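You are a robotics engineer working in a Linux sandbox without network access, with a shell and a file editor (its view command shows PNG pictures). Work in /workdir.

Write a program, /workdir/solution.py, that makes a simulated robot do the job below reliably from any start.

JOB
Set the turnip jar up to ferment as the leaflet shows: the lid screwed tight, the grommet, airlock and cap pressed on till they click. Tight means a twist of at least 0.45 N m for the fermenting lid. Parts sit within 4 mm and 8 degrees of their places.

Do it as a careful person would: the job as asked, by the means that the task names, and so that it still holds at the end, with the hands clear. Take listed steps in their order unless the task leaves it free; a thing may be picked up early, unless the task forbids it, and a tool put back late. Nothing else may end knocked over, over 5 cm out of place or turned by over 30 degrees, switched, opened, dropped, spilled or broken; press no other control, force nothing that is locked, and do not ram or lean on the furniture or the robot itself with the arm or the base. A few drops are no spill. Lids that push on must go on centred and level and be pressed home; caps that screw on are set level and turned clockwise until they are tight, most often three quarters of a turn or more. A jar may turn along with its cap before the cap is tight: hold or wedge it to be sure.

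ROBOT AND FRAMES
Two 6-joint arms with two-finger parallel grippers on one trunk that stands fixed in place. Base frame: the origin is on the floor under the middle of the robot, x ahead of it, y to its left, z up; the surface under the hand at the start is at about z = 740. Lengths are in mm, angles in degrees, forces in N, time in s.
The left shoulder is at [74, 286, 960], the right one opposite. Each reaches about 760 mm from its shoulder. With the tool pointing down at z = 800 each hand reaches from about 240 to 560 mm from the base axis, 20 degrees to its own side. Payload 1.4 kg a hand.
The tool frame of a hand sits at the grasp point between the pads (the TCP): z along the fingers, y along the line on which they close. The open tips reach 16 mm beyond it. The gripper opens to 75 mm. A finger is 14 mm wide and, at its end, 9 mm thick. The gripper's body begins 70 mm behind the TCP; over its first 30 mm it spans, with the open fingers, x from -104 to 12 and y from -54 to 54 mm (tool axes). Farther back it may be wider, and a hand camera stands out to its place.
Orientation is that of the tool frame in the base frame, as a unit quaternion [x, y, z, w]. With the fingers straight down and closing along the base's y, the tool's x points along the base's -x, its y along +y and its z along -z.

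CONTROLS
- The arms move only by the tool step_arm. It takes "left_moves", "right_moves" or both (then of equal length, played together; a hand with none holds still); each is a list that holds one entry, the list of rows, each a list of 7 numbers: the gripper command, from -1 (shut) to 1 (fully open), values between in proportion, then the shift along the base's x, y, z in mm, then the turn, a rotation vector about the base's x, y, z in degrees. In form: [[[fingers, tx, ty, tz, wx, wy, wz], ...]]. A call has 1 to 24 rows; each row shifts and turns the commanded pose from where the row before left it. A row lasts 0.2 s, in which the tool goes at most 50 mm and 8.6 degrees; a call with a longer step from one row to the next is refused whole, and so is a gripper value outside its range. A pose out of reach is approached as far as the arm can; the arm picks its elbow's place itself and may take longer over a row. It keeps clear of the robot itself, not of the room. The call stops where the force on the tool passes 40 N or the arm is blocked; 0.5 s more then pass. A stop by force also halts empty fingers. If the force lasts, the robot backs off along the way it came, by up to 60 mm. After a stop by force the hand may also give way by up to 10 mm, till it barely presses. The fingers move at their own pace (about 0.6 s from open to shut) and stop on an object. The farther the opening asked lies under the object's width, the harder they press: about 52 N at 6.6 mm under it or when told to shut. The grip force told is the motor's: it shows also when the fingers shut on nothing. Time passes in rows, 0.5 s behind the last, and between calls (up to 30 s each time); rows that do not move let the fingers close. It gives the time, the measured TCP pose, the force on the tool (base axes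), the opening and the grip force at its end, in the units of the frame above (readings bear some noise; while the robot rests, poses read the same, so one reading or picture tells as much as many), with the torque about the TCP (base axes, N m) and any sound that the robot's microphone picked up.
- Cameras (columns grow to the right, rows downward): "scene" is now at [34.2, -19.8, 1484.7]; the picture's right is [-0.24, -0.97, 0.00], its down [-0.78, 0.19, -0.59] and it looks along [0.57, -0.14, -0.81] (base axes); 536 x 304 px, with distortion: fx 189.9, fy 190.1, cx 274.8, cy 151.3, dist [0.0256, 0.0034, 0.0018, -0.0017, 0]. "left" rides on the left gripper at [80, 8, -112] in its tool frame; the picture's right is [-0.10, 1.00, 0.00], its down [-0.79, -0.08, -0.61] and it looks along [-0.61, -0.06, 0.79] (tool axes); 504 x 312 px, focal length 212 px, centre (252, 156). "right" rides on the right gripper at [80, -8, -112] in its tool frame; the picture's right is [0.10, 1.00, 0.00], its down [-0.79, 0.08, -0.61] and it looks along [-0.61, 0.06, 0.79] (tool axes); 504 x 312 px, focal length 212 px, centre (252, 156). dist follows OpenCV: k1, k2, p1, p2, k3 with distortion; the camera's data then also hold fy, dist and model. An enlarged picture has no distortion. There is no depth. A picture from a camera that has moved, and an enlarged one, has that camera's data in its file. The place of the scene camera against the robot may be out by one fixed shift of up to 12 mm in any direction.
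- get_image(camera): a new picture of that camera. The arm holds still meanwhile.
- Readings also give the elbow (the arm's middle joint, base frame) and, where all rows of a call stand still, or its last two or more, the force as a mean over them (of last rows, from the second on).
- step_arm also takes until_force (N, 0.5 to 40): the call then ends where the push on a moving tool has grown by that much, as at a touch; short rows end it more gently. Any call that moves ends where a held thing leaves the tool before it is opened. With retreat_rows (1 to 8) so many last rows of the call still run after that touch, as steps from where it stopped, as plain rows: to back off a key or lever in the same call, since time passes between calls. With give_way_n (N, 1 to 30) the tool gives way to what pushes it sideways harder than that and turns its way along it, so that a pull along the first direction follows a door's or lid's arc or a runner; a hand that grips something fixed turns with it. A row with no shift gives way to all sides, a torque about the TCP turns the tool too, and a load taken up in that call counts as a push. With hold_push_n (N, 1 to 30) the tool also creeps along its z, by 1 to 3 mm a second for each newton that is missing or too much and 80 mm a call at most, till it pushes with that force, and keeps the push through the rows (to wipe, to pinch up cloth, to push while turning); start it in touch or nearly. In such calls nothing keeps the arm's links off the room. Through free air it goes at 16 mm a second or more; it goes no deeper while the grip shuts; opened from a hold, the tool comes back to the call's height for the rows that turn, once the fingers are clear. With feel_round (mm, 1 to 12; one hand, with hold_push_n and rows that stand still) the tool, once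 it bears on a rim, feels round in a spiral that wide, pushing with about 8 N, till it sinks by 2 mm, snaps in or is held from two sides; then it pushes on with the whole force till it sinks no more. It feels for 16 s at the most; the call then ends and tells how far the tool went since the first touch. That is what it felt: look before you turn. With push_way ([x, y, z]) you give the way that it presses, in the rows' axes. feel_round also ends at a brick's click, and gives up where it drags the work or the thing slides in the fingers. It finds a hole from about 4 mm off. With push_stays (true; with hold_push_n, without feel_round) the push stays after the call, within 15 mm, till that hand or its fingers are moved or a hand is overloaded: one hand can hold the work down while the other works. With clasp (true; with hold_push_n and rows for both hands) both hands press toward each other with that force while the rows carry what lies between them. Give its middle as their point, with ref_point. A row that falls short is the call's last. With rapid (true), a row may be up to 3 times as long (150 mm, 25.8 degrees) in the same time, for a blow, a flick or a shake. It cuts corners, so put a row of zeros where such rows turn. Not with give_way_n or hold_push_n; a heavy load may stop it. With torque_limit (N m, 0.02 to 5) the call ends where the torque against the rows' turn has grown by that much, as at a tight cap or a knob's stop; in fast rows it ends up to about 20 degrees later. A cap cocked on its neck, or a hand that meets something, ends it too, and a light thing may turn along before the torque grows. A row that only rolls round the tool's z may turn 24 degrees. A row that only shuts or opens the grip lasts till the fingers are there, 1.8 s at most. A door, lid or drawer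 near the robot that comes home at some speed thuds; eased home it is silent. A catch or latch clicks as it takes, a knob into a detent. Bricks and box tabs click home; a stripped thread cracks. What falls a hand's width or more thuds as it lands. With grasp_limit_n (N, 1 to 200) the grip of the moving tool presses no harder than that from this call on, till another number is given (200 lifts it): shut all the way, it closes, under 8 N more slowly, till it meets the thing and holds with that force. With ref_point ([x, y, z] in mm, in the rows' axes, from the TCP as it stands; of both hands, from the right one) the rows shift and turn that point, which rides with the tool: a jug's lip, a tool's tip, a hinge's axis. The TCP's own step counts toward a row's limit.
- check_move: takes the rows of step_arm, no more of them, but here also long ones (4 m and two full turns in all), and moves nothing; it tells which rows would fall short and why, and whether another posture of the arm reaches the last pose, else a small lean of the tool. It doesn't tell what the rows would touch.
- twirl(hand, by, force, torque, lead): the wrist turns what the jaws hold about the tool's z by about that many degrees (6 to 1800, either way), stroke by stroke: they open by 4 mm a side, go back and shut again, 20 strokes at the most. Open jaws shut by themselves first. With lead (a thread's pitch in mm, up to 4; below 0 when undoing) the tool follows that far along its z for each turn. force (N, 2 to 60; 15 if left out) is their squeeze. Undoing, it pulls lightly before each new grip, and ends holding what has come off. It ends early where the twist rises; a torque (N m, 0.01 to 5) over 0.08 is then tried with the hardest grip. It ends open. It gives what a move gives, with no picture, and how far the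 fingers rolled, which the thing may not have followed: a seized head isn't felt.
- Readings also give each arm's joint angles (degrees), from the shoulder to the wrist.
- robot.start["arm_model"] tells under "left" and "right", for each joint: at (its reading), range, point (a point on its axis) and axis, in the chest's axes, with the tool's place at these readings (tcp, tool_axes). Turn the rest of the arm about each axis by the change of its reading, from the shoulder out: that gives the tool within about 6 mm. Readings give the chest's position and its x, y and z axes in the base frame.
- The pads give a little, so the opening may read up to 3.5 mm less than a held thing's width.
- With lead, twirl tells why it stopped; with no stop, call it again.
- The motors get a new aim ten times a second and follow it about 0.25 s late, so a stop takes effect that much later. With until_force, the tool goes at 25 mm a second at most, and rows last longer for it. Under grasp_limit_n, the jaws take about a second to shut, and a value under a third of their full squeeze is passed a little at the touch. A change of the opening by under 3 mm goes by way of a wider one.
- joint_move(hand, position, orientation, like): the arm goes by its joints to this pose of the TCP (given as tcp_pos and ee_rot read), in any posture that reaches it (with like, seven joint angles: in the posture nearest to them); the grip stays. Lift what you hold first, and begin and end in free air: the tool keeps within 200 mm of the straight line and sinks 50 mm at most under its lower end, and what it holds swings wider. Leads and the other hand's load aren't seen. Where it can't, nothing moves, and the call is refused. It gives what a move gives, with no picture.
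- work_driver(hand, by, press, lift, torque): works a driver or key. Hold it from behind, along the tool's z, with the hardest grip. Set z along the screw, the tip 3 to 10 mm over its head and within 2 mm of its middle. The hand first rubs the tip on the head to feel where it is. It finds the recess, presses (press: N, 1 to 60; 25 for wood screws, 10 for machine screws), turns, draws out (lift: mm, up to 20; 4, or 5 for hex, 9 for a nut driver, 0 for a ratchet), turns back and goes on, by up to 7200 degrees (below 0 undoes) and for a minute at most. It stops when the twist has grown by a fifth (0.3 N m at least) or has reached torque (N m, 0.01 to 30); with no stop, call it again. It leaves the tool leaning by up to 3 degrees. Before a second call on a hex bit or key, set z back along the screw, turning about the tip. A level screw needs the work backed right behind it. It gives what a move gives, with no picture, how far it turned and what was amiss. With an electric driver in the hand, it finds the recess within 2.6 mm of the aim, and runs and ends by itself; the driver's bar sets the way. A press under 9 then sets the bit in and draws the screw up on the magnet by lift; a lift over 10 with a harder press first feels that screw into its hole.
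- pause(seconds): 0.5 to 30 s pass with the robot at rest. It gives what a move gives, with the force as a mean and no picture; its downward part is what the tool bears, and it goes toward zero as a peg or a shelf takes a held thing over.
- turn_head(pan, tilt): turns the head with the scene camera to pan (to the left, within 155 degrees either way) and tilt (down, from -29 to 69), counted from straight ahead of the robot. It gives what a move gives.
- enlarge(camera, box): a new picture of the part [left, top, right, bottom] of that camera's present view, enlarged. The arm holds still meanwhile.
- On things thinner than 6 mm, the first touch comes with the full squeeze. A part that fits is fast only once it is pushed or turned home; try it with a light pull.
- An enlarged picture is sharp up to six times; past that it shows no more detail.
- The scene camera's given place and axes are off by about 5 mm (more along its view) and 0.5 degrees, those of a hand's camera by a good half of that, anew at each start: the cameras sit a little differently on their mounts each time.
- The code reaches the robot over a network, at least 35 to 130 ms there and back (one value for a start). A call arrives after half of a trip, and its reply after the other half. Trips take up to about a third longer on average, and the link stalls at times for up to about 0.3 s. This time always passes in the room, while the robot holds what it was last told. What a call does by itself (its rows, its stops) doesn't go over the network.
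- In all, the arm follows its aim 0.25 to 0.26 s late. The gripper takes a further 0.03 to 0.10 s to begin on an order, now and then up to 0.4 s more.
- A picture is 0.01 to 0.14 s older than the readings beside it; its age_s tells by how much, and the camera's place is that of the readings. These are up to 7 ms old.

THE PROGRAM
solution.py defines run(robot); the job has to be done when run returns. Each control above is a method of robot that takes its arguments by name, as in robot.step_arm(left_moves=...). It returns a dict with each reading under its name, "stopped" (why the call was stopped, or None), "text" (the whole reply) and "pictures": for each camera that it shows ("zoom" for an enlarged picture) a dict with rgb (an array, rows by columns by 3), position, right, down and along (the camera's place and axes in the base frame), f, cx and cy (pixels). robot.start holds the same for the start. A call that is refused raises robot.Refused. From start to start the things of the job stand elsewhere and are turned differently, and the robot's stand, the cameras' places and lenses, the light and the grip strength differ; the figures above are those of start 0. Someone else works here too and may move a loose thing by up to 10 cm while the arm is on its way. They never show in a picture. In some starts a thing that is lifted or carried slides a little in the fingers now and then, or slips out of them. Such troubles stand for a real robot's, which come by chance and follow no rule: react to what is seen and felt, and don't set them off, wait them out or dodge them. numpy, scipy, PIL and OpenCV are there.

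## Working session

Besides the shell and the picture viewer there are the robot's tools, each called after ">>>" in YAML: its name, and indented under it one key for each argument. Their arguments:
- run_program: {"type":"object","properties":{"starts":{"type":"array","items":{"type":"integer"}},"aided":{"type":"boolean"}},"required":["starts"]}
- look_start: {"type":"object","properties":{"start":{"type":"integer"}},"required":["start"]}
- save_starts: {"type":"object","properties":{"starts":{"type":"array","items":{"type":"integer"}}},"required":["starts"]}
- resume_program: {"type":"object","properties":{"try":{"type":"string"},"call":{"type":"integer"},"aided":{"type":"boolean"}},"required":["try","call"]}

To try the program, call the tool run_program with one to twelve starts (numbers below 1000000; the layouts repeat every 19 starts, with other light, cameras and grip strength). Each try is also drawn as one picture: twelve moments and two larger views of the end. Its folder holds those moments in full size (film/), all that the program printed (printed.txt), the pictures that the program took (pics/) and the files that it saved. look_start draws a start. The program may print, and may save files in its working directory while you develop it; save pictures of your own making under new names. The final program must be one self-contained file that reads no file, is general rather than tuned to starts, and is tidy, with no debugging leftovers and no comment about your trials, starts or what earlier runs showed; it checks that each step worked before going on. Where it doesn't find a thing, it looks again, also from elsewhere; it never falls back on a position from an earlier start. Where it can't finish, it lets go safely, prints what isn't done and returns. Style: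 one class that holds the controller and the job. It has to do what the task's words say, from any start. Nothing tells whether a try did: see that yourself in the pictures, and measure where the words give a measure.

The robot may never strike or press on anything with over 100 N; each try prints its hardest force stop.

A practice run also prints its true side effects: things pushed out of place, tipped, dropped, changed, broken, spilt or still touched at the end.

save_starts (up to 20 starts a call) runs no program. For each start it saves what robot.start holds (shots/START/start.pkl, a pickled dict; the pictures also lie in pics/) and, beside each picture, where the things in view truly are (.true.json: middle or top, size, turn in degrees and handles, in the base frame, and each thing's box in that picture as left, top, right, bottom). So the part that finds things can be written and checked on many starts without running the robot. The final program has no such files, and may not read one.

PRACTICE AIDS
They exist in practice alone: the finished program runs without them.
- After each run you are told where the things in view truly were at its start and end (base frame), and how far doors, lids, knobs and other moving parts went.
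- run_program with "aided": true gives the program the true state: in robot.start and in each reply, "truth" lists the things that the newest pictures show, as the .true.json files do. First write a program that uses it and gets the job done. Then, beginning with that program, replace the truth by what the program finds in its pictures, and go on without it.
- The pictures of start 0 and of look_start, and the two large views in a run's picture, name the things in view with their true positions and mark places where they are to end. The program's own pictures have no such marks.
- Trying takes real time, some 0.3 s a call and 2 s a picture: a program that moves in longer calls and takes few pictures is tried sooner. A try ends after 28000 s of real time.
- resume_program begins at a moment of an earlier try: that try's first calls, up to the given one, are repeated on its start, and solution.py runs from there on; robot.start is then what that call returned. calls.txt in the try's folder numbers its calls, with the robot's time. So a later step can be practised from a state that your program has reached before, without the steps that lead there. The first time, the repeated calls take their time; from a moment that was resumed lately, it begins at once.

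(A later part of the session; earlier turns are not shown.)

```bash
cd /workdir && python rv.py 053_start63 452 456 483 487 && cat src/20_shapes.py src/32_survey.py
```

```text
# ---------------------------------------------------------------- the parts

def shape(outline, creases=(), gloss=0.4, tint=None):
    """A solid of revolution from its half section (radius, height), with its middle as origin.

    Creases are the corners of the section that show as edges inside the silhouette. A clear part
    has a tint: the mix of tone channels that grows where the part lies in front of something.
    """
    section = np.array(outline, float)
    height = section[:, 1].max()
    section[:, 1] -= height / 2
    return Data(section=section, creases=creases, gloss=gloss, tint=tint, clear=tint is not None, height=height,
                radius=section[:, 0].max())


SHAPES = {
    'jar': shape([(0, 0), (48, 0), (52, 4), (52, 118.5), (44, 130), (44, 150), (0, 150)], tint=(0, -1, -0.6)),
    'turnips': shape([(0, 0), (44.5, 0), (44.5, 94), (0, 94)]),
    'follower': shape([(0, 0), (36.2, 0), (37.5, 1.4), (37.5, 2.2), (6, 3.4), (6, 44.8), (3.9, 47.8), (0, 47.8)]),
    'weight': shape([(8.5, 0), (25.2, 0), (27, 1.7), (27, 11.6), (25.2, 13.8), (8.5, 13.8), (7, 12.4), (7, 1.4)],
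                    (3, 4, 5, 6)),
    'gasket': shape([(35.2, 0), (38.2, 0), (38.4, 7), (45, 7), (45, 9.7), (35.2, 9.7)], (4, 5)),
    'lid': shape([(47.3, 0), (50, 0), (50, 19.8), (26, 19.8), (26, 35.8), (9, 35.8), (9, 17), (47.3, 17)],
                 (0, 1, 2, 3, 4, 5)),
    'grommet': shape([(5.1, 0), (6.4, 0), (8.3, 2.4), (8.3, 10.5), (13, 10.5), (13, 21.3), (6.4, 21.3), (5.3, 20.2)],
                     (0, 4, 5, 6, 7)),
    'cup': shape([(0, 0), (4.4, 0), (4.8, 1.5), (4.8, 19), (16.6, 19), (17.8, 20.6), (17.8, 68), (0, 68)], (6,),
                 tint=(0, -1, -0.4)),
    'bell': shape([(9.5, 0), (10.5, 0), (10.5, 33.1), (9.6, 34), (0, 34), (0, 32), (9.5, 32)], (0, 1, 2)),
    'cap': shape([(19, 0), (21, 0), (21, 12.9), (20.1, 14), (0, 14), (0, 12), (19, 12)], (0, 1, 2)),
}

# Height of each part's middle over the jar's foot, once it is in its place.
SEATS = {'jar': 75.0, 'turnips': 53.0, 'follower': 122.0, 'weight': 109.0, 'gasket': 148.0, 'lid': 155.0,
         'grommet': 173.7, 'cup': 200.0, 'bell': 211.5, 'cap': 232.3}


def likeness(name, tone):
    """How much each pixel has the colour of a part, from 0 to 1.

    A tone is lightness, red over green and blue over green, as logs relative to the table top.
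    """
    light, u, v = tone[..., 0], tone[..., 1], tone[..., 2]
    if name == 'turnips':
        return ramp(u, 0.15, 0.4) * ramp(v - 0.2 * u, -0.05, 0.05)
    if name == 'follower':
        return ramp(-u - v, 0.3, 0.6) * ramp(-u, 0.12, 0.25)
    if name == 'weight':
        return ramp(u + 0.6 * v, 0.06, 0.13) * ramp(u, 0.58, 0.45) * ramp(v, 0.25, 0.15) * ramp(light, -0.1, -0.25)
    if name == 'gasket':
        return ramp(u, 0.25, 0.4) * ramp(v + 0.25 * u, 0.04, -0.08)
    if name == 'cap':
        return ramp(u, 0.35, 0.6) * ramp(v - 0.35 * u, 0.07, -0.03) * ramp(v + 0.25 * u, -0.03, 0.07)
    if name == 'bell':
        return ramp(v - u, 0.4, 0.75)
    if name == 'cup':
        return ramp(-u, 0.14, 0.22) * ramp(v, 0.0, 0.12) * ramp(light, -1.4, -1.1)
    if name == 'grommet':
        return ramp(light, -0.95, -1.35) * ramp(np.hypot(u + 0.1, v - 0.17), 0.45, 0.3)
    if name == 'lid':
        return ramp(np.hypot(u + 0.08, v - 0.14), 0.2, 0.12) * ramp(light, -0.9, -0.5)
    return ramp(-u - 0.6 * v, 0.0, 0.15)


def first_hit(body, origin, rays):
    """Distance along each ray to a solid of revolution, all in the solid's own frame."""
    (r0, z0), (r1, z1) = body.section.T[:, :, None], np.roll(body.section, -1, 0).T[:, :, None]
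    z1 = np.where(abs(z1 - z0) < 1e-3, z0 + 1e-3, z1)
    slope = (r1 - r0) / (z1 - z0)
    here = r0 + slope * (origin[2] - z0)
    rate = slope * rays[:, 2]
    a = rays[:, 0] ** 2 + rays[:, 1] ** 2 - rate ** 2
    b = rays[:, :2] @ origin[:2] - here * rate
    c = origin[:2] @ origin[:2] - here ** 2
    with np.errstate(invalid='ignore', divide='ignore'):
        root = np.sqrt(b * b - a * c)
        t = np.array([(-b - root) / a, (-b + root) / a])
        share = (origin[2] + t * rays[:, 2] - z0) / (z1 - z0)
        return np.where((share >= 0) & (share <= 1) & (t > 0), t, np.inf).min((0, 1))


def hits(name, at, eye, points):
    """Distance from the eye to a part along the rays through these points."""
    axes = frame(at.axis)
    return first_hit(SHAPES[name], (eye - at.at) @ axes, unit(points - eye) @ axes)


def contour(name, at, eye, spacing):
    """The edges that a part shows from the eye: points, outward directions, and which lie on its silhouette."""
    body, axes = SHAPES[name], frame(at.axis)
    eye = (eye - at.at) @ axes
    points, along, corner = [], [], []
    for i, ((r, z), (r1, z1)) in enumerate(zip(body.section, np.roll(body.section, -1, 0))):
        if r > 0:
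            a = np.linspace(0, 2 * np.pi, max(10, int(2 * np.pi * r / spacing)), endpoint=False)
            points.append(np.stack([r * np.cos(a), r * np.sin(a), np.full_like(a, z)], 1))
            along.append(np.stack([-np.sin(a), np.cos(a), 0 * a], 1))
            corner.append(np.full(len(a), i))
        if r > 0 and r1 > 0 and z1 - z > 2.5:
            cos = (r + (r1 - r) / (z1 - z) * (eye[2] - z)) / max(np.hypot(*eye[:2]), 1e-6)
            count = int(np.ceil((z1 - z) / spacing))
            share = (np.arange(count)[:, None] + 0.5) / count
            for side in (-1, 1) if abs(cos) < 1 else ():
                a = np.arctan2(eye[1], eye[0]) + side * np.arccos(cos)
                p0, p1 = np.array([[k * np.cos(a), k * np.sin(a), h] for k, h in ((r, z), (r1, z1))])
                points.append(p0 + share * (p1 - p0))
                along.append(np.tile(unit(p1 - p0), (count, 1)))
                corner.append(np.full(count, -1 - i))
    points, along, corner = np.vstack(points), np.vstack(along), np.concatenate(corner)
    out = unit(np.cross(along, points - eye))
    depth = np.linalg.norm(points - eye, axis=1)
    plus, minus = (first_hit(body, eye, unit(points + side * 0.12 * out - eye)) for side in (1, -1))
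    silhouette = np.isinf(plus) != np.isinf(minus)
    out[np.isinf(minus)] *= -1
    in_view = np.maximum(plus, minus) > depth - 0.6
    step = np.maximum(plus, minus) > np.minimum(plus, minus) + 6
    crease = np.isin(corner, body.creases)
    keep = silhouette | (crease & (in_view | body.clear)) | (step & in_view & (np.minimum(plus, minus) > depth - 5))
    return Data(points=points[keep] @ axes.T + at.at, out=out[keep] @ axes.T, silhouette=silhouette[keep],
                corner=corner[keep])



# ---------------------------------------------------------------- finding things

LEAFLET_LEAN = 30.0
PEGS = (((-70, 60), 14, 13), ((-70, -10), 11, 21), ((-70, -80), 8, 10))


def rest_poses(name):
    """The ways a part can rest on a level surface: tilt of its axis, and height of its middle."""
    section = SHAPES[name].section
    moments = cv2.moments(np.float32(section))
    centre = np.array([0, moments['m11'] / moments['m10']])
    hull = cv2.convexHull(np.float32(np.vstack([section, section * [-1, 1]])))[:, 0]
    found = []
    for a, b in zip(hull, np.roll(hull, -1, 0)):
        along = unit(b - a)
        down = np.array([along[1], -along[0]])
        if (a - centre) @ along < -1 and (b - centre) @ along > 1 and down[0] > -1e-6:
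            found.append((round(float(np.degrees(np.arctan2(abs(down[0]), -down[1])))), float(a @ down)))
    return [rest for rest in sorted(found, key=lambda rest: (rest[0] > 0, -rest[0]))
            if name != 'weight' or rest[0] < 180]


def resting_guesses(name, eye, through, ground):
    """Poses in which a part could rest on the ground, with its middle on the ray through a point."""
    guesses = []
    for tilt, height in rest_poses(name):
        middle = eye + (through - eye) * (ground + height - eye[2]) / (through[2] - eye[2])
        for heading in range(0, 360, 45) if 0 < tilt < 180 else [0]:
            guesses.append(pose(middle, turn([0, 0, heading]) @ turn([0, tilt, 0]) @ UP))
    return guesses


def top_view(pictures, table_colour):
    """Pictures from one eye joined into a view straight down, a millimetre to the pixel on the table."""
    eye = np.array(pictures[0]['position'], float)
    top = dict(position=eye, right=[0, -1, 0], down=[-1, 0, 0], along=[0, 0, -1], f=eye[2] - TABLE,
               cx=640 - eye[1], cy=900 - eye[0])
    lens = lambda p: np.array([[p['f'], 0, p['cx'] - 0.5], [0, p['f'], p['cy'] - 0.5], [0, 0, 1]]) @ np.array(
        [p['right'], p['down'], p['along']], float)
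    total, weight = np.zeros((740, 1280, 3), np.float32), np.zeros((740, 1280), np.float32)
    for picture in pictures:
        warp = lambda image: cv2.warpPerspective(image, lens(top) @ np.linalg.inv(lens(picture)), (1280, 740))
        inset = cv2.distanceTransform(np.pad(np.ones(np.array(picture['rgb'].shape[:2]) - 4, np.uint8), 2), 2, 3)
        rgb, share = warp(np.float32(picture['rgb'])), warp(np.minimum(inset, 20)) * np.float32(picture['f'] / 1e3) ** 6
        both = (share > 0) & (weight > 0)
        if both.sum() > 500:
            rgb *= np.median(total[both] / weight[both, None] / (rgb[both] + 0.5), axis=0)
        total += rgb * share[..., None]
        weight += share
    view = make_view(dict(top, rgb=total / np.maximum(weight, 1e-9)[..., None]), table_colour)
    view.hidden = cv2.dilate(np.float32(weight == 0), np.ones((7, 7)))
    return view


def best_place(view, cues, middle, span):
    """Place (x, y, heading) of a rigid thing at which its points gather the most from their cue images."""
    for step in (10.0, 4.0, 1.5):
        images = [cv2.GaussianBlur(image, (0, 0), 0.4 * step) for image, _ in cues]
        steps = (step, step, step / 3.5)
        xs, ys, headings = (m + np.arange(-(s // d), s // d + 1) * d for m, s, d in zip(middle, span, steps))
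        grid = np.array([(x, y, TABLE) for x in xs for y in ys])
        scores = np.array([sum(sample(image, project(view, grid[:, None] + points @ turn([0, 0, h]).T)).mean(1)
                               for image, (_, points) in zip(images, cues)) for h in headings])
        i, k = np.unravel_index(scores.argmax(), scores.shape)
        middle, span = (*grid[k, :2], headings[i]), 1.5 * np.array(steps)
    return Data(at=grid[k], axes=turn([0, 0, headings[i]]))


def leaflet_points(across, up):
    across, up = np.broadcast_arrays(across, up)
    lean = np.radians(LEAFLET_LEAN)
    return np.stack([up * np.sin(lean), across, up * np.cos(lean)], -1).reshape(-1, 3)


def find_leaflet(top):
    """The middle of the leaflet's foot, by the lines of its grid."""
    light = np.log(top.rgb[..., 1] + 0.05)
    lines = [np.minimum(cv2.morphologyEx(light, cv2.MORPH_BLACKHAT, np.ones(size)), 0.1) for size in ((1, 9), (9, 1))]
    lines = [(line - cv2.blur(line, size)) * (1 - top.hidden) for line, size in zip(lines, ((25, 1), (1, 25)))]
    columns = leaflet_points(101.0 * np.arange(-2, 3)[:, None], np.linspace(15, 110, 10))
    rows = leaflet_points(np.linspace(-195, 195, 20), np.array([[2], [100.0]]))
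    ink = np.minimum(cv2.blur(abs(light - cv2.blur(light, (9, 9))) * (1 - top.hidden), (35, 35)), 0.04)
    panels = leaflet_points(101.0 * np.arange(-1.5, 2)[:, None], np.array([45, 130]))
    beside = leaflet_points(np.array([[-255], [255]]), np.array([45, 130]))
    cues = [(lines[0], columns), (lines[1], rows), (2 * ink, panels), (-2 * ink, beside)]
    return best_place(top, cues, (670, 0, 0), (130, 250, 15))


def find_board(top, white):
    """The middle of the white or the grey board, which are both bluer than the table."""
    light, u, v = cv2.split(top.tone)
    blue = cv2.GaussianBlur(v - u, (0, 0), 1.5)
    plain = ramp(np.hypot(u + 0.11, v - 0.2), 0.22, 0.14)
    shade = ramp(light, -0.15, 0.0) if white else ramp(light, 0.0, -0.15) * ramp(light, -1.3, -1)
    along = np.linspace(-0.9, 0.9, 14)
    cues = [(np.float32(plain * shade), np.array([(110 * a, 100 * b, BOARD) for a in along[::3] for b in along[::3]]))]
    for side in (-1, 1):
        inward = [np.clip(side * np.gradient(blue, axis=k) / 0.012, -1, 1) * (1 - top.hidden) for k in (0, 1)]
        cues.append((inward[0], np.array([(130 * side, 120 * a, BOARD) for a in along])))
        cues.append((inward[1], np.array([(130 * a, 120 * side, BOARD) for a in along])))
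    return best_place(top, cues, (480, 240 if white else -240, 0), (150, 200, 15))


def table_edge(top):
    """The x of the table's near edge, where the darker floor begins."""
    light = np.percentile(top.tone[420:, 200:1080, 0], 80, axis=1)
    dark = np.append(light < -0.4, True)
    return float(on_plane(top, (640, 420 + np.argmax(dark)), TABLE)[0])


def fill(view, mask, points, value):
    hull = cv2.convexHull(np.int32(project(view, points).clip(-9000, 9000).round()))
    cv2.fillConvexPoly(mask, hull, value)


def ring_points(name, at, grow=0.0):
    """Points on all the circles of a part."""
    a = np.linspace(0, 2 * np.pi, 16, endpoint=False)
    rings = [np.stack([(r + grow) * np.cos(a), (r + grow) * np.sin(a), z + 0 * a], 1) for r, z in SHAPES[name].section]
    return np.vstack(rings) @ frame(at.axis).T + at.at


def around(name, at, margin):
    """Points that enclose a part with a margin."""
    return np.vstack([ring_points(name, at) + way for way in margin * np.vstack([np.eye(3), -np.eye(3)])])


def patches(name, view, allowed):
    """Places of the patches that have a part's colour and about its size, the likeliest first."""
    body, found = SHAPES[name], []
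    mask = np.uint8(cv2.GaussianBlur(alike(view, name) * allowed, (0, 0), 1.0) > 0.5)
    for outline in cv2.findContours(mask, cv2.RETR_EXTERNAL, cv2.CHAIN_APPROX_SIMPLE)[0]:
        hull = cv2.moments(cv2.convexHull(outline))
        if hull['m00'] > 12:
            spot = on_plane(view, np.array([hull['m10'], hull['m01']]) / hull['m00'], TABLE + body.height / 2 + 4)
            share = hull['m00'] * pixel_size(view, spot) ** 2 / body.radius / (1.6 * body.radius + 1.3 * body.height)
            if 0.1 < share < 4:
                found.append((abs(np.log(share / 1.2)), *spot))
    return [np.array(patch[1:]) for patch in sorted(found)]


def best_fit(name, guesses, view, others=(), slack=6.0, height=4.0, favour=0.03, enough=np.inf):
    """The best of the fits from several guesses; those that rest as the first does are favoured."""
    best = None
    for guess in guesses:
        found = fit(name, guess, view, others, slack, lean=15.0, play=(30.0, 30.0, height))
        found.merit = found.evidence / max(found.seen, 0.6) - favour * (angle(guess.axis, guesses[0].axis) > 30)
        if best is None or found.merit > best.merit:
            best = found
        if best.score > enough:
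            break
    return best


def allowed_ground(view, leaflet, edge):
    """Mask of where a picture shows the table top, in front of the leaflet and beside it."""
    mask = np.zeros(view.hidden.shape, np.float32)
    corners = np.array([(x, y, z) for x in (edge, 780) for y in (-620, 620) for z in (TABLE + 2, TABLE + 70)])
    outline = np.vstack([np.linspace(a, b, 12) for a, b in itertools.combinations(corners, 2)])
    fill(view, mask, outline[(outline - view.eye) @ view.axes[2] > 20], 1.0)
    sheet = leaflet_points(np.linspace(-212, 212, 9)[:, None], np.linspace(10, 305, 6)) @ leaflet.axes.T + leaflet.at
    sheet = sheet[(sheet - view.eye) @ view.axes[2] > 20]
    if len(sheet) > 2:
        fill(view, mask, sheet, 0.0)
    return mask * (1 - view.hidden)


def find_jar(view, guess, reach, lean=1.0, height=3.0, others=()):
    """The jar in a picture: roughly by the turnips in it, then by its glass."""
    inside, play, found = stacked(['jar', 'turnips'], guess)[1][1], (30.0, 30.0, height), []
    for start in [*search('turnips', inside, view, reach, count=2), inside]:
        start = fit('turnips', start, view, others, 10.0, lean, play)
        start = pose(start.at + guess.at - inside.at, guess.axis)
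        found.append(fit(['jar', 'turnips'], start, view, others, 5.0, lean, play))
    return fit('jar', max(found, key=lambda seen: seen.evidence), view, others, 2.0, lean, play)


HANDLE = np.array([(58, 22), (72, 22), (84, 13), (88, 0), (88, -16), (84, -28), (72, -38), (58, -38)], float)


def find_handle(view, jar):
    """Heading of the jar's handle, which is greener than what lies beside it."""
    tint = np.float32(view.tone @ np.float32(SHAPES['jar'].tint))
    headings = np.arange(0, 360, 1.0)
    at = lambda turned, grow: sample(tint, project(view, np.array(
        [jar.at + np.outer(HANDLE[:, 0] + grow, level(h + turned)) + np.outer(HANDLE[:, 1], UP) for h in headings])))
    ridge = np.maximum(*(at(0, 0) - np.maximum(at(*a), at(*b)) for a, b in (((9, 0), (-9, 0)), ((0, 13), (0, -13)))))
    score = np.clip(ridge, -0.05, 0.12).mean(1)
    score = sum(np.roll(score, k) for k in range(-3, 4)) / 7
    return float(headings[score.argmax()]), float(score.max())


def find_part(name, view, allowed, ground, others):
    """The places where a picture of the table shows a part, the likeliest first."""
    height = SHAPES[name].height / 2
    spots = patches(name, view, allowed)[:4]
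    if name == 'lid':
        spots = [on_plane(view, view.size * share, TABLE + height + 4) for share in itertools.product(
            (0.2, 0.4, 0.6, 0.8), (0.35, 0.7))]
        spots = sorted((search(name, pose(spot), view, 150.0)[0] for spot in spots), key=lambda place: -place.score)
        spots = [spot.at for spot in spots[:4]]
    found = []
    for spot in spots:
        guesses = resting_guesses(name, view.eye, spot, float(ground(spot)))
        place = best_fit(name, guesses, view, others, height=6.0, favour=0.12 if name == 'cup' else 0.05, enough=0.85)
        if place.merit > 0.07 and sample(allowed, project(view, place.at)[None])[0] > 0.5:
            if all(norm(place.at - other.at) > SHAPES[name].radius for other in found):
                found.append(place)
    return sorted(found, key=lambda place: -place.merit)


def hollowness(bell, view, end):
    """How much darker the middle of one end of the bell is than its rim."""
    circle = np.array([level(heading) for heading in range(0, 360, 15)]) @ frame(end).T
    rings = bell.at + SHAPES['bell'].height / 2 * end + np.array([2.5, 5.0, 7.0, 9.7])[:, None, None] * circle
    blue = sample(view.rgb[..., 2], project(view, rings))
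    return 1 - np.percentile(blue[:3], 25) / np.median(blue[3])


def closed_end_of(bell, view):
    """The way that the bell's closed end points, if the picture shows one of its ends well enough."""
    end = bell.axis * np.sign((view.eye - bell.at) @ bell.axis)
    if angle(view.eye - bell.at - SHAPES['bell'].height / 2 * end, end) > 58:
        return None
    return -end if hollowness(bell, view, end) > 0.35 else end
```

View /workdir/tmp/a.png

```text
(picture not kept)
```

```bash
cd /workdir && cat src/30_vision.py
```

```text
# ---------------------------------------------------------------- pictures

def lens_of(picture):
    """The camera that took a picture."""
    return Data(eye=np.array(picture['position'], float), size=np.array(picture['rgb'].shape[1::-1]),
                axes=np.array([picture['right'], picture['down'], picture['along']], float), f=picture['f'],
                centre=np.array([picture['cx'], picture['cy']]) - 0.5)


def make_view(picture, table_colour):
    """A picture with its camera, and with its colours taken relative to the table's."""
    rgb = cv2.GaussianBlur(picture['rgb'].astype(np.float32), (0, 0), 0.8)
    logs = np.log((cv2.GaussianBlur(rgb, (0, 0), 0.8) + 5) / np.float32(table_colour + 5))
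    tone = np.dstack([logs[..., 1], logs[..., 0] - logs[..., 1], logs[..., 2] - logs[..., 1]])
    return Data(**vars(lens_of(picture)), rgb=rgb / np.float32(table_colour), tone=tone, alike={},
                hidden=np.zeros(rgb.shape[:2], np.float32))


def table_colour_in(rgb):
    """The colour of the table top: the commonest light, warm colour of a picture."""
    pixels = cv2.blur(rgb.astype(np.float32), (5, 5)).reshape(-1, 3) + 1
    pixels = pixels[pixels[:, 1] > 0.6 * np.percentile(pixels[:, 1], 80)]
    chroma = np.log(pixels[:, [0, 2]] / pixels[:, [1]])
    warmth = chroma[:, 0] - chroma[:, 1]
    centre = np.median(chroma[warmth > np.percentile(warmth, 60)], 0)
    for _ in range(8):
        near = np.linalg.norm(chroma - centre, axis=1) < 0.05
        if not near.any():
            return np.median(pixels, 0)
        centre = chroma[near].mean(0)
    green = np.percentile(pixels[near, 1], 65)
    return green * np.exp([centre[0], 0, centre[1]])


def project(view, points):
    local = (np.asarray(points) - view.eye) @ view.axes.T
    return view.centre + view.f * local[..., :2] / np.maximum(local[..., 2:], 1.0)


def ray(view, pixel):
    return np.append((np.asarray(pixel) - view.centre) / view.f, 1) @ view.axes


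def on_plane(view, pixel, height):
    direction = ray(view, pixel)
    return view.eye + direction * (height - view.eye[2]) / direction[2]


def pixel_size(view, point):
    return max(float((point - view.eye) @ view.axes[2]), 20.0) / view.f


def sample(image, pixels):
    pixels = np.asarray(pixels, np.float32)
    flat = pixels.reshape(len(pixels), -1, 2)
    found = cv2.remap(image, flat, None, cv2.INTER_LINEAR, borderMode=cv2.BORDER_REPLICATE)
    return found.reshape(pixels.shape[:-1] + image.shape[2:])


def in_sight(view, pixels, border=3):
    inside = ((pixels > border) & (pixels < view.size - 1 - border)).all(-1)
    return inside & (sample(view.hidden, pixels) < 0.3)


def alike(view, name):
    if name not in view.alike:
        view.alike[name] = likeness(name, view.tone).astype(np.float32)
    return view.alike[name]


def edges_in_view(name, at, view, others=(), count=130):
    """The contour of a part in a picture, without what the fingers and other parts hide."""
    body = SHAPES[name]
    edges = contour(name, at, view.eye, (2 * np.pi * body.radius + 2 * body.height) / count)
    edges.pixels = project(view, edges.points)
    edges.normal = unit(project(view, edges.points + 0.1 * edges.out) - edges.pixels)
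    edges.total = len(edges.pixels)
    keep = in_sight(view, edges.pixels) if edges.total else np.zeros(0, bool)
    depth = np.linalg.norm(edges.points - view.eye, axis=1)
    for other, other_at in others:
        if not SHAPES[other].clear:
            for side in (-0.8, 0.8):
                keep &= hits(other, other_at, view.eye, edges.points + side * edges.out) > depth - 1.5
    for key in ('points', 'out', 'silhouette', 'corner', 'pixels', 'normal'):
        setattr(edges, key, getattr(edges, key)[keep])
    return edges


def strips(image, pixels, normal, steps):
    """The picture along short lines across a contour."""
    line = pixels[:, None] + steps[:, None] * normal[:, None]
    beside = 1.3 * normal[:, None, ::-1] * [1, -1]
    return sum(sample(image, line + k * beside) for k in (-1, 0, 1)) / 3


def best_peaks(slope, strength, steps, reach, count):
    """Of each line, the places of the strongest nearby peaks of the slope, and their strengths."""
    peak = (slope >= np.roll(slope, 1, 1)) & (slope > np.roll(slope, -1, 1)) & (abs(steps) <= steps[-1] - 4)
    best = np.argsort(-(peak * strength * np.exp(-0.5 * (steps / reach) ** 2)), 1)[:, :count].clip(1, len(steps) - 2)
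    before, top, after = (np.take_along_axis(slope, best + k, 1) for k in (-1, 0, 1))
    offset = steps[best] + np.clip(0.5 * (after - before) / (2 * top - before - after + 1e-9), -0.5, 0.5)
    return offset, np.take_along_axis(peak * strength, best, 1)


def find_edges(name, view, edges, reach):
    """For each contour point, the offsets in pixels to the likeliest edges across it, and how clear they are.

    From near by, a glossy part mirrors the room so much that an edge counts even without the part's colour.
    """
    half = int(2.2 * reach) + 5
    steps = np.arange(-half, half + 1.0)
    across = lambda image: strips(image, edges.pixels, edges.normal, steps)
    if SHAPES[name].clear:
        slope = -np.gradient(across(view.tone) @ np.float32(SHAPES[name].tint), axis=1)
        slope = np.where(edges.silhouette[:, None], np.maximum(slope, 0), abs(slope))
        strength = slope / (slope + 0.008) * np.clip(0.07 / (slope + 1e-6), 0, 1) ** 2
    else:
        rgb, like = across(view.rgb), across(alike(view, name))
        change = np.gradient(rgb, axis=1)
        grey = change.mean(2)
        slope = np.sqrt(grey ** 2 + 3 * ((change - grey[..., None]) ** 2).sum(2))
        relative = slope / (rgb.mean(2) + 0.15)
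        inner, outer = np.roll(like, 3, 1), np.roll(like, -3, 1)
        plain = 0.75 if name == 'lid' else 0.3
        rim = plain * inner + (1 - plain) * np.maximum(inner - outer, 0)
        coloured = np.where(edges.silhouette[:, None], rim, np.maximum(inner, outer))
        gloss = SHAPES[name].gloss * ramp(pixel_size(view, edges.points[0]), 0.8, 0.5)
        strength = relative ** 1.5 / (relative ** 1.5 + 0.012 ** 1.5) * (gloss + (1 - gloss) * coloured)
    strength = strength * in_sight(view, edges.pixels[:, None] + steps[:, None] * edges.normal[:, None], 1)
    return best_peaks(slope, strength, steps, 2 * reach, 6)


def stacked(names, at):
    """Names and poses of parts that sit in their places on one another, from the pose of the first."""
    return [(name, pose(at.at + (SEATS[name] - SEATS[names[0]]) * at.axis, at.axis)) for name in names]


def edge_lines(names, at, view, others, tilts, reach):
    """The contour points of a stack of parts: how each moves with its pose, and the edges that lie across each."""
    members, found, total = stacked(names, at), [], 0
    for name, member in members:
        edges = edges_in_view(name, member, view, [*others, *(m for m in members if m[1] is not member)])
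        total += edges.total
        if len(edges.pixels) >= 8:
            shifts = [np.tile(e, (len(edges.pixels), 1)) for e in np.eye(3)]
            shifts += [np.cross(t, edges.points - at.at) for t in tilts]
            rows = [((project(view, edges.points + 0.01 * s) - edges.pixels) * edges.normal).sum(1) for s in shifts]
            found.append((100 * np.stack(rows, 1), *find_edges(name, view, edges, reach)))
    if not found:
        return None
    rows, offsets, strengths = (np.vstack(each) for each in zip(*found))
    return Data(rows=rows, offsets=offsets, strengths=strengths, seen=len(rows) / total)


SCATTER = np.random.default_rng(0).normal(size=(48, 5)) * np.linspace(0, 0.8, 48)[:, None]


def best_step(lines, prior, off, reach, sharp):
    """The change of pose that brings the most contour points onto edges, sought from many starts at once."""
    rows = lines.rows
    scatter = SCATTER if reach > 2 * sharp else SCATTER[:1]
    steps = scatter @ np.linalg.cholesky(np.linalg.inv(prior + rows.T @ rows / len(rows) / reach ** 2)).T
    for width in (*np.geomspace(max(0.4 * reach, sharp), sharp, 6), sharp):
        miss = lines.offsets - (steps @ rows.T)[..., None]
        near = lines.strengths * np.exp(-0.5 * (miss / width) ** 2)
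        nearest = near.argmax(2)[..., None]
        miss, near = (np.take_along_axis(each, nearest, 2)[..., 0] for each in (miss, near))
        weight = near ** 1.5 / max(width, 1.5) ** 2
        normal = prior + (rows.T * weight[:, None]) @ rows
        steps = steps + np.linalg.solve(normal, ((weight * miss) @ rows - (steps + off) @ prior)[..., None])[..., 0]
    k = np.argmax(near.sum(1) - ((steps + off) @ prior * (steps + off)).sum(1))
    strength = np.take_along_axis(lines.strengths, nearest[k], 1)[:, 0]
    return steps[k], np.linalg.inv(normal[k]), near[k] / np.maximum(strength, 0.45)


def fit(names, start, view, others=(), slack=4.0, lean=12.0, play=30.0):
    """Move the model of a part, or of a stack of parts, till its edges lie on those in a picture.

    The start may be off by slack (mm) in the picture. The axis is held to the start's within about
    lean degrees, and the middle within play (mm; one number, one for each axis, or a covariance).
    """
    names = [names] if isinstance(names, str) else names
    at, size = pose(start.at, start.axis), pixel_size(view, start.at)
    prior = np.eye(5) / np.radians(lean) ** 2
    prior[:3, :3] = np.linalg.inv(play if np.ndim(play) == 2 else np.eye(3) * np.square(play))
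    tilts, sharp = frame(start.axis)[:, :2].T, max(1.0, 0.25 / size)
    for share in (1, 0.5, 0.2, 0):
        reach = np.clip(share * slack / size, 1.3 * sharp, 36)
        lines = edge_lines(names, at, view, others, tilts, reach)
        if lines is None:
            return Data(at=at.at, axis=at.axis, score=0.0, seen=0.0, evidence=-1.0, spread=np.linalg.inv(prior))
        off = np.append(at.at - start.at, tilts @ np.radians(swing(start.axis, at.axis)))
        step, spread, marks = best_step(lines, prior, off, reach, max(sharp, 0.08 * reach))
        at = pose(at.at + step[:3], turn(np.degrees(step[3:] @ tilts)) @ at.axis)
    return Data(at=at.at, axis=at.axis, score=float(marks.mean()), seen=lines.seen,
                evidence=float((marks - 0.45).sum()) / 130, spread=spread)


def search(name, guess, view, reach, others=(), count=1):
    """The likeliest places of a part within reach (mm) of a guess, by sliding its contour over a picture."""
    edges = contour(name, guess, view.eye, (2 * np.pi * SHAPES[name].radius + 2 * SHAPES[name].height) / 70)
    pixels = project(view, edges.points)
    normal = unit(project(view, edges.points + 0.1 * edges.out) - pixels)
    size = pixel_size(view, guess.at)
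    scale = min(1.0, 44 * size / max(2 * SHAPES[name].radius, SHAPES[name].height) * (1.6 if name == 'lid' else 1))
    shrink = lambda image: cv2.resize(image, None, fx=scale, fy=scale, interpolation=cv2.INTER_AREA)
    slopes = lambda image: [cv2.Sobel(image, cv2.CV_32F, *d) / 8 for d in ((1, 0), (0, 1))]
    like, free = shrink(alike(view, name)), 1 - shrink(view.hidden)
    (lx, ly), (gx, gy) = slopes(cv2.GaussianBlur(like, (0, 0), 1.2)), slopes(shrink(view.tone[..., 0]))
    far = int(min(reach / size * scale, max(like.shape))) + 1
    total, maps = np.zeros((2 * far + 1, 2 * far + 1), np.float32), {}
    for pixel, direction, silhouette in zip((pixels + 0.5) * scale - 0.5, normal, edges.silhouette):
        key = (int(round(heading_of(direction) / 22.5)) % 16, bool(silhouette))
        if key not in maps:
            nx, ny, _ = level(22.5 * key[0])
            grey = np.maximum(abs(gx * nx + gy * ny) - 0.7 * abs(gx * ny - gy * nx), 0)
            grey = cv2.GaussianBlur(np.float32(grey / (grey + 0.03)), (0, 0), 1.0) * cv2.dilate(like, np.ones((5, 5)))
            rim = np.clip(-4 * (lx * nx + ly * ny), -0.5, 1) * key[1] * (0.3 if name == 'lid' else 1)
            maps[key] = np.float32((grey + rim) * free + 0.15 * (1 - free))
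        shift = np.float32([[1, 0, far - pixel[0]], [0, 1, far - pixel[1]]])
        total += cv2.warpAffine(maps[key], shift, total.shape, flags=cv2.INTER_NEAREST)
    found = []
    for _ in range(count):
        _, best, _, (x, y) = cv2.minMaxLoc(total)
        pixel = project(view, guess.at) + (np.array([x, y]) - far) / scale
        place = pose(view.eye + ray(view, pixel) * size * view.f, guess.axis)
        place.score = best / len(pixels)
        found.append(place)
        cv2.circle(total, (x, y), 10, -1e3, -1)
    return found



# ---------------------------------------------------------------- the fingers in a hand camera's picture

# Sections of a finger along the tool's z: z, its edges in x, and its thickness.
FINGER = np.array([(15.5, -2.5, 3.0, 1.5), (10.5, -7.2, 7.9, 1.6), (-4.6, -21.3, 7.7, 4.4), (-15.5, -27.5, 7.8, 6.3),
                   (-36.6, -39.0, 7.8, 15.1), (-60.0, -60.0, 7.8, 24.5)])
FINGER_OUTLINE = np.array([(-35.8, 0, -30.6), (-21.3, 0, -4.6), (-2.5, 0, 15.5), (6.8, 0, 12.7), (7.9, 1.5, 10.5),
                           (7.6, 2.3, 7.5), (7.75, 6.3, -15.5), (7.8, 15.1, -36.6)])
BODY_FRONT = np.array([(x, y, z) for x in (-104, 14) for y in (-64, 64) for z in (-60, -85)], float)


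def hide_hand(view, gap, tool=Data(at=np.zeros(3), axes=np.eye(3))):
    """Mask the fingers of a tool in a view; with no tool, the camera is given in the tool frame."""
    blocks = [BODY_FRONT]
    for side, k in itertools.product((-1, 1), range(len(FINGER) - 1)):
        blocks.append([(x, side * (gap / 2 + y), z) for z, far, near, thick in FINGER[k:k + 2]
                       for x, y in ((far, 0), (near, 0), (near, thick))])
    for block in blocks:
        hull = cv2.convexHull(np.int32(project(view, tool.at + block @ tool.axes.T).clip(-9000, 9000).round()))
        cv2.fillConvexPoly(view.hidden, hull, 1.0)
    margin = 2 * int(2 + 0.5 * view.f / 130) + 1
    view.hidden = cv2.dilate(view.hidden, np.ones((margin, margin)))


def camera_shift(views, gaps):
    """How far a hand camera truly sits from its given place, from the fingers' outlines in its pictures."""
    share = (np.arange(8)[:, None, None] + 0.5) / 8
    points = (FINGER_OUTLINE[:-1] + share * np.diff(FINGER_OUTLINE, axis=0)).reshape(-1, 3)
    along = np.tile(np.diff(FINGER_OUTLINE, axis=0), (8, 1))
    shift, hit = np.zeros(3), []
    for reach in (16, 12, 8, 6, 4, 3, 2, 1.5, 1.5):
        normal, moment, hit = np.eye(3) / 3.0 ** 2, -shift / 3.0 ** 2, []
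        for (view, gap), side in itertools.product(zip(views, gaps), (-1, 1)):
            edge = (points + [0, gap / 2, 0]) * [1, side, 1] - shift
            pixels = project(view, edge)
            out = unit(project(view, edge + 0.01 * along * [1, side, 1]) - pixels)[:, ::-1] * [side, -side]
            steps = np.arange(-int(2.2 * reach) - 5, int(2.2 * reach) + 6.0)
            rgb = strips(view.rgb, pixels, out, steps)
            slope = np.maximum(np.gradient(rgb[..., 0], axis=1), 0)
            dark = ramp(np.roll(rgb[..., 0], 3, 1), 0.5, 0.3)
            offset, strength = np.array(best_peaks(slope, slope / (slope + 0.02) * dark, steps, reach, 1))[..., 0]
            strength *= in_sight(view, pixels) & ((points[:, 1] > 0) | (gap > 40))
            rows = np.stack([((project(view, edge - 0.01 * e) - pixels) * out).sum(1) * 100 for e in np.eye(3)], 1)
            weight = strength ** 2 / (1 + (offset / (0.6 * reach)) ** 2) / reach ** 2
            normal += rows.T @ (rows * weight[:, None])
            moment += rows.T @ (offset * weight)
            hit += list((abs(offset) < 1.5)[strength > 0.3])
        shift = shift + np.linalg.solve(normal, moment)
    return shift, sum(hit)
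```

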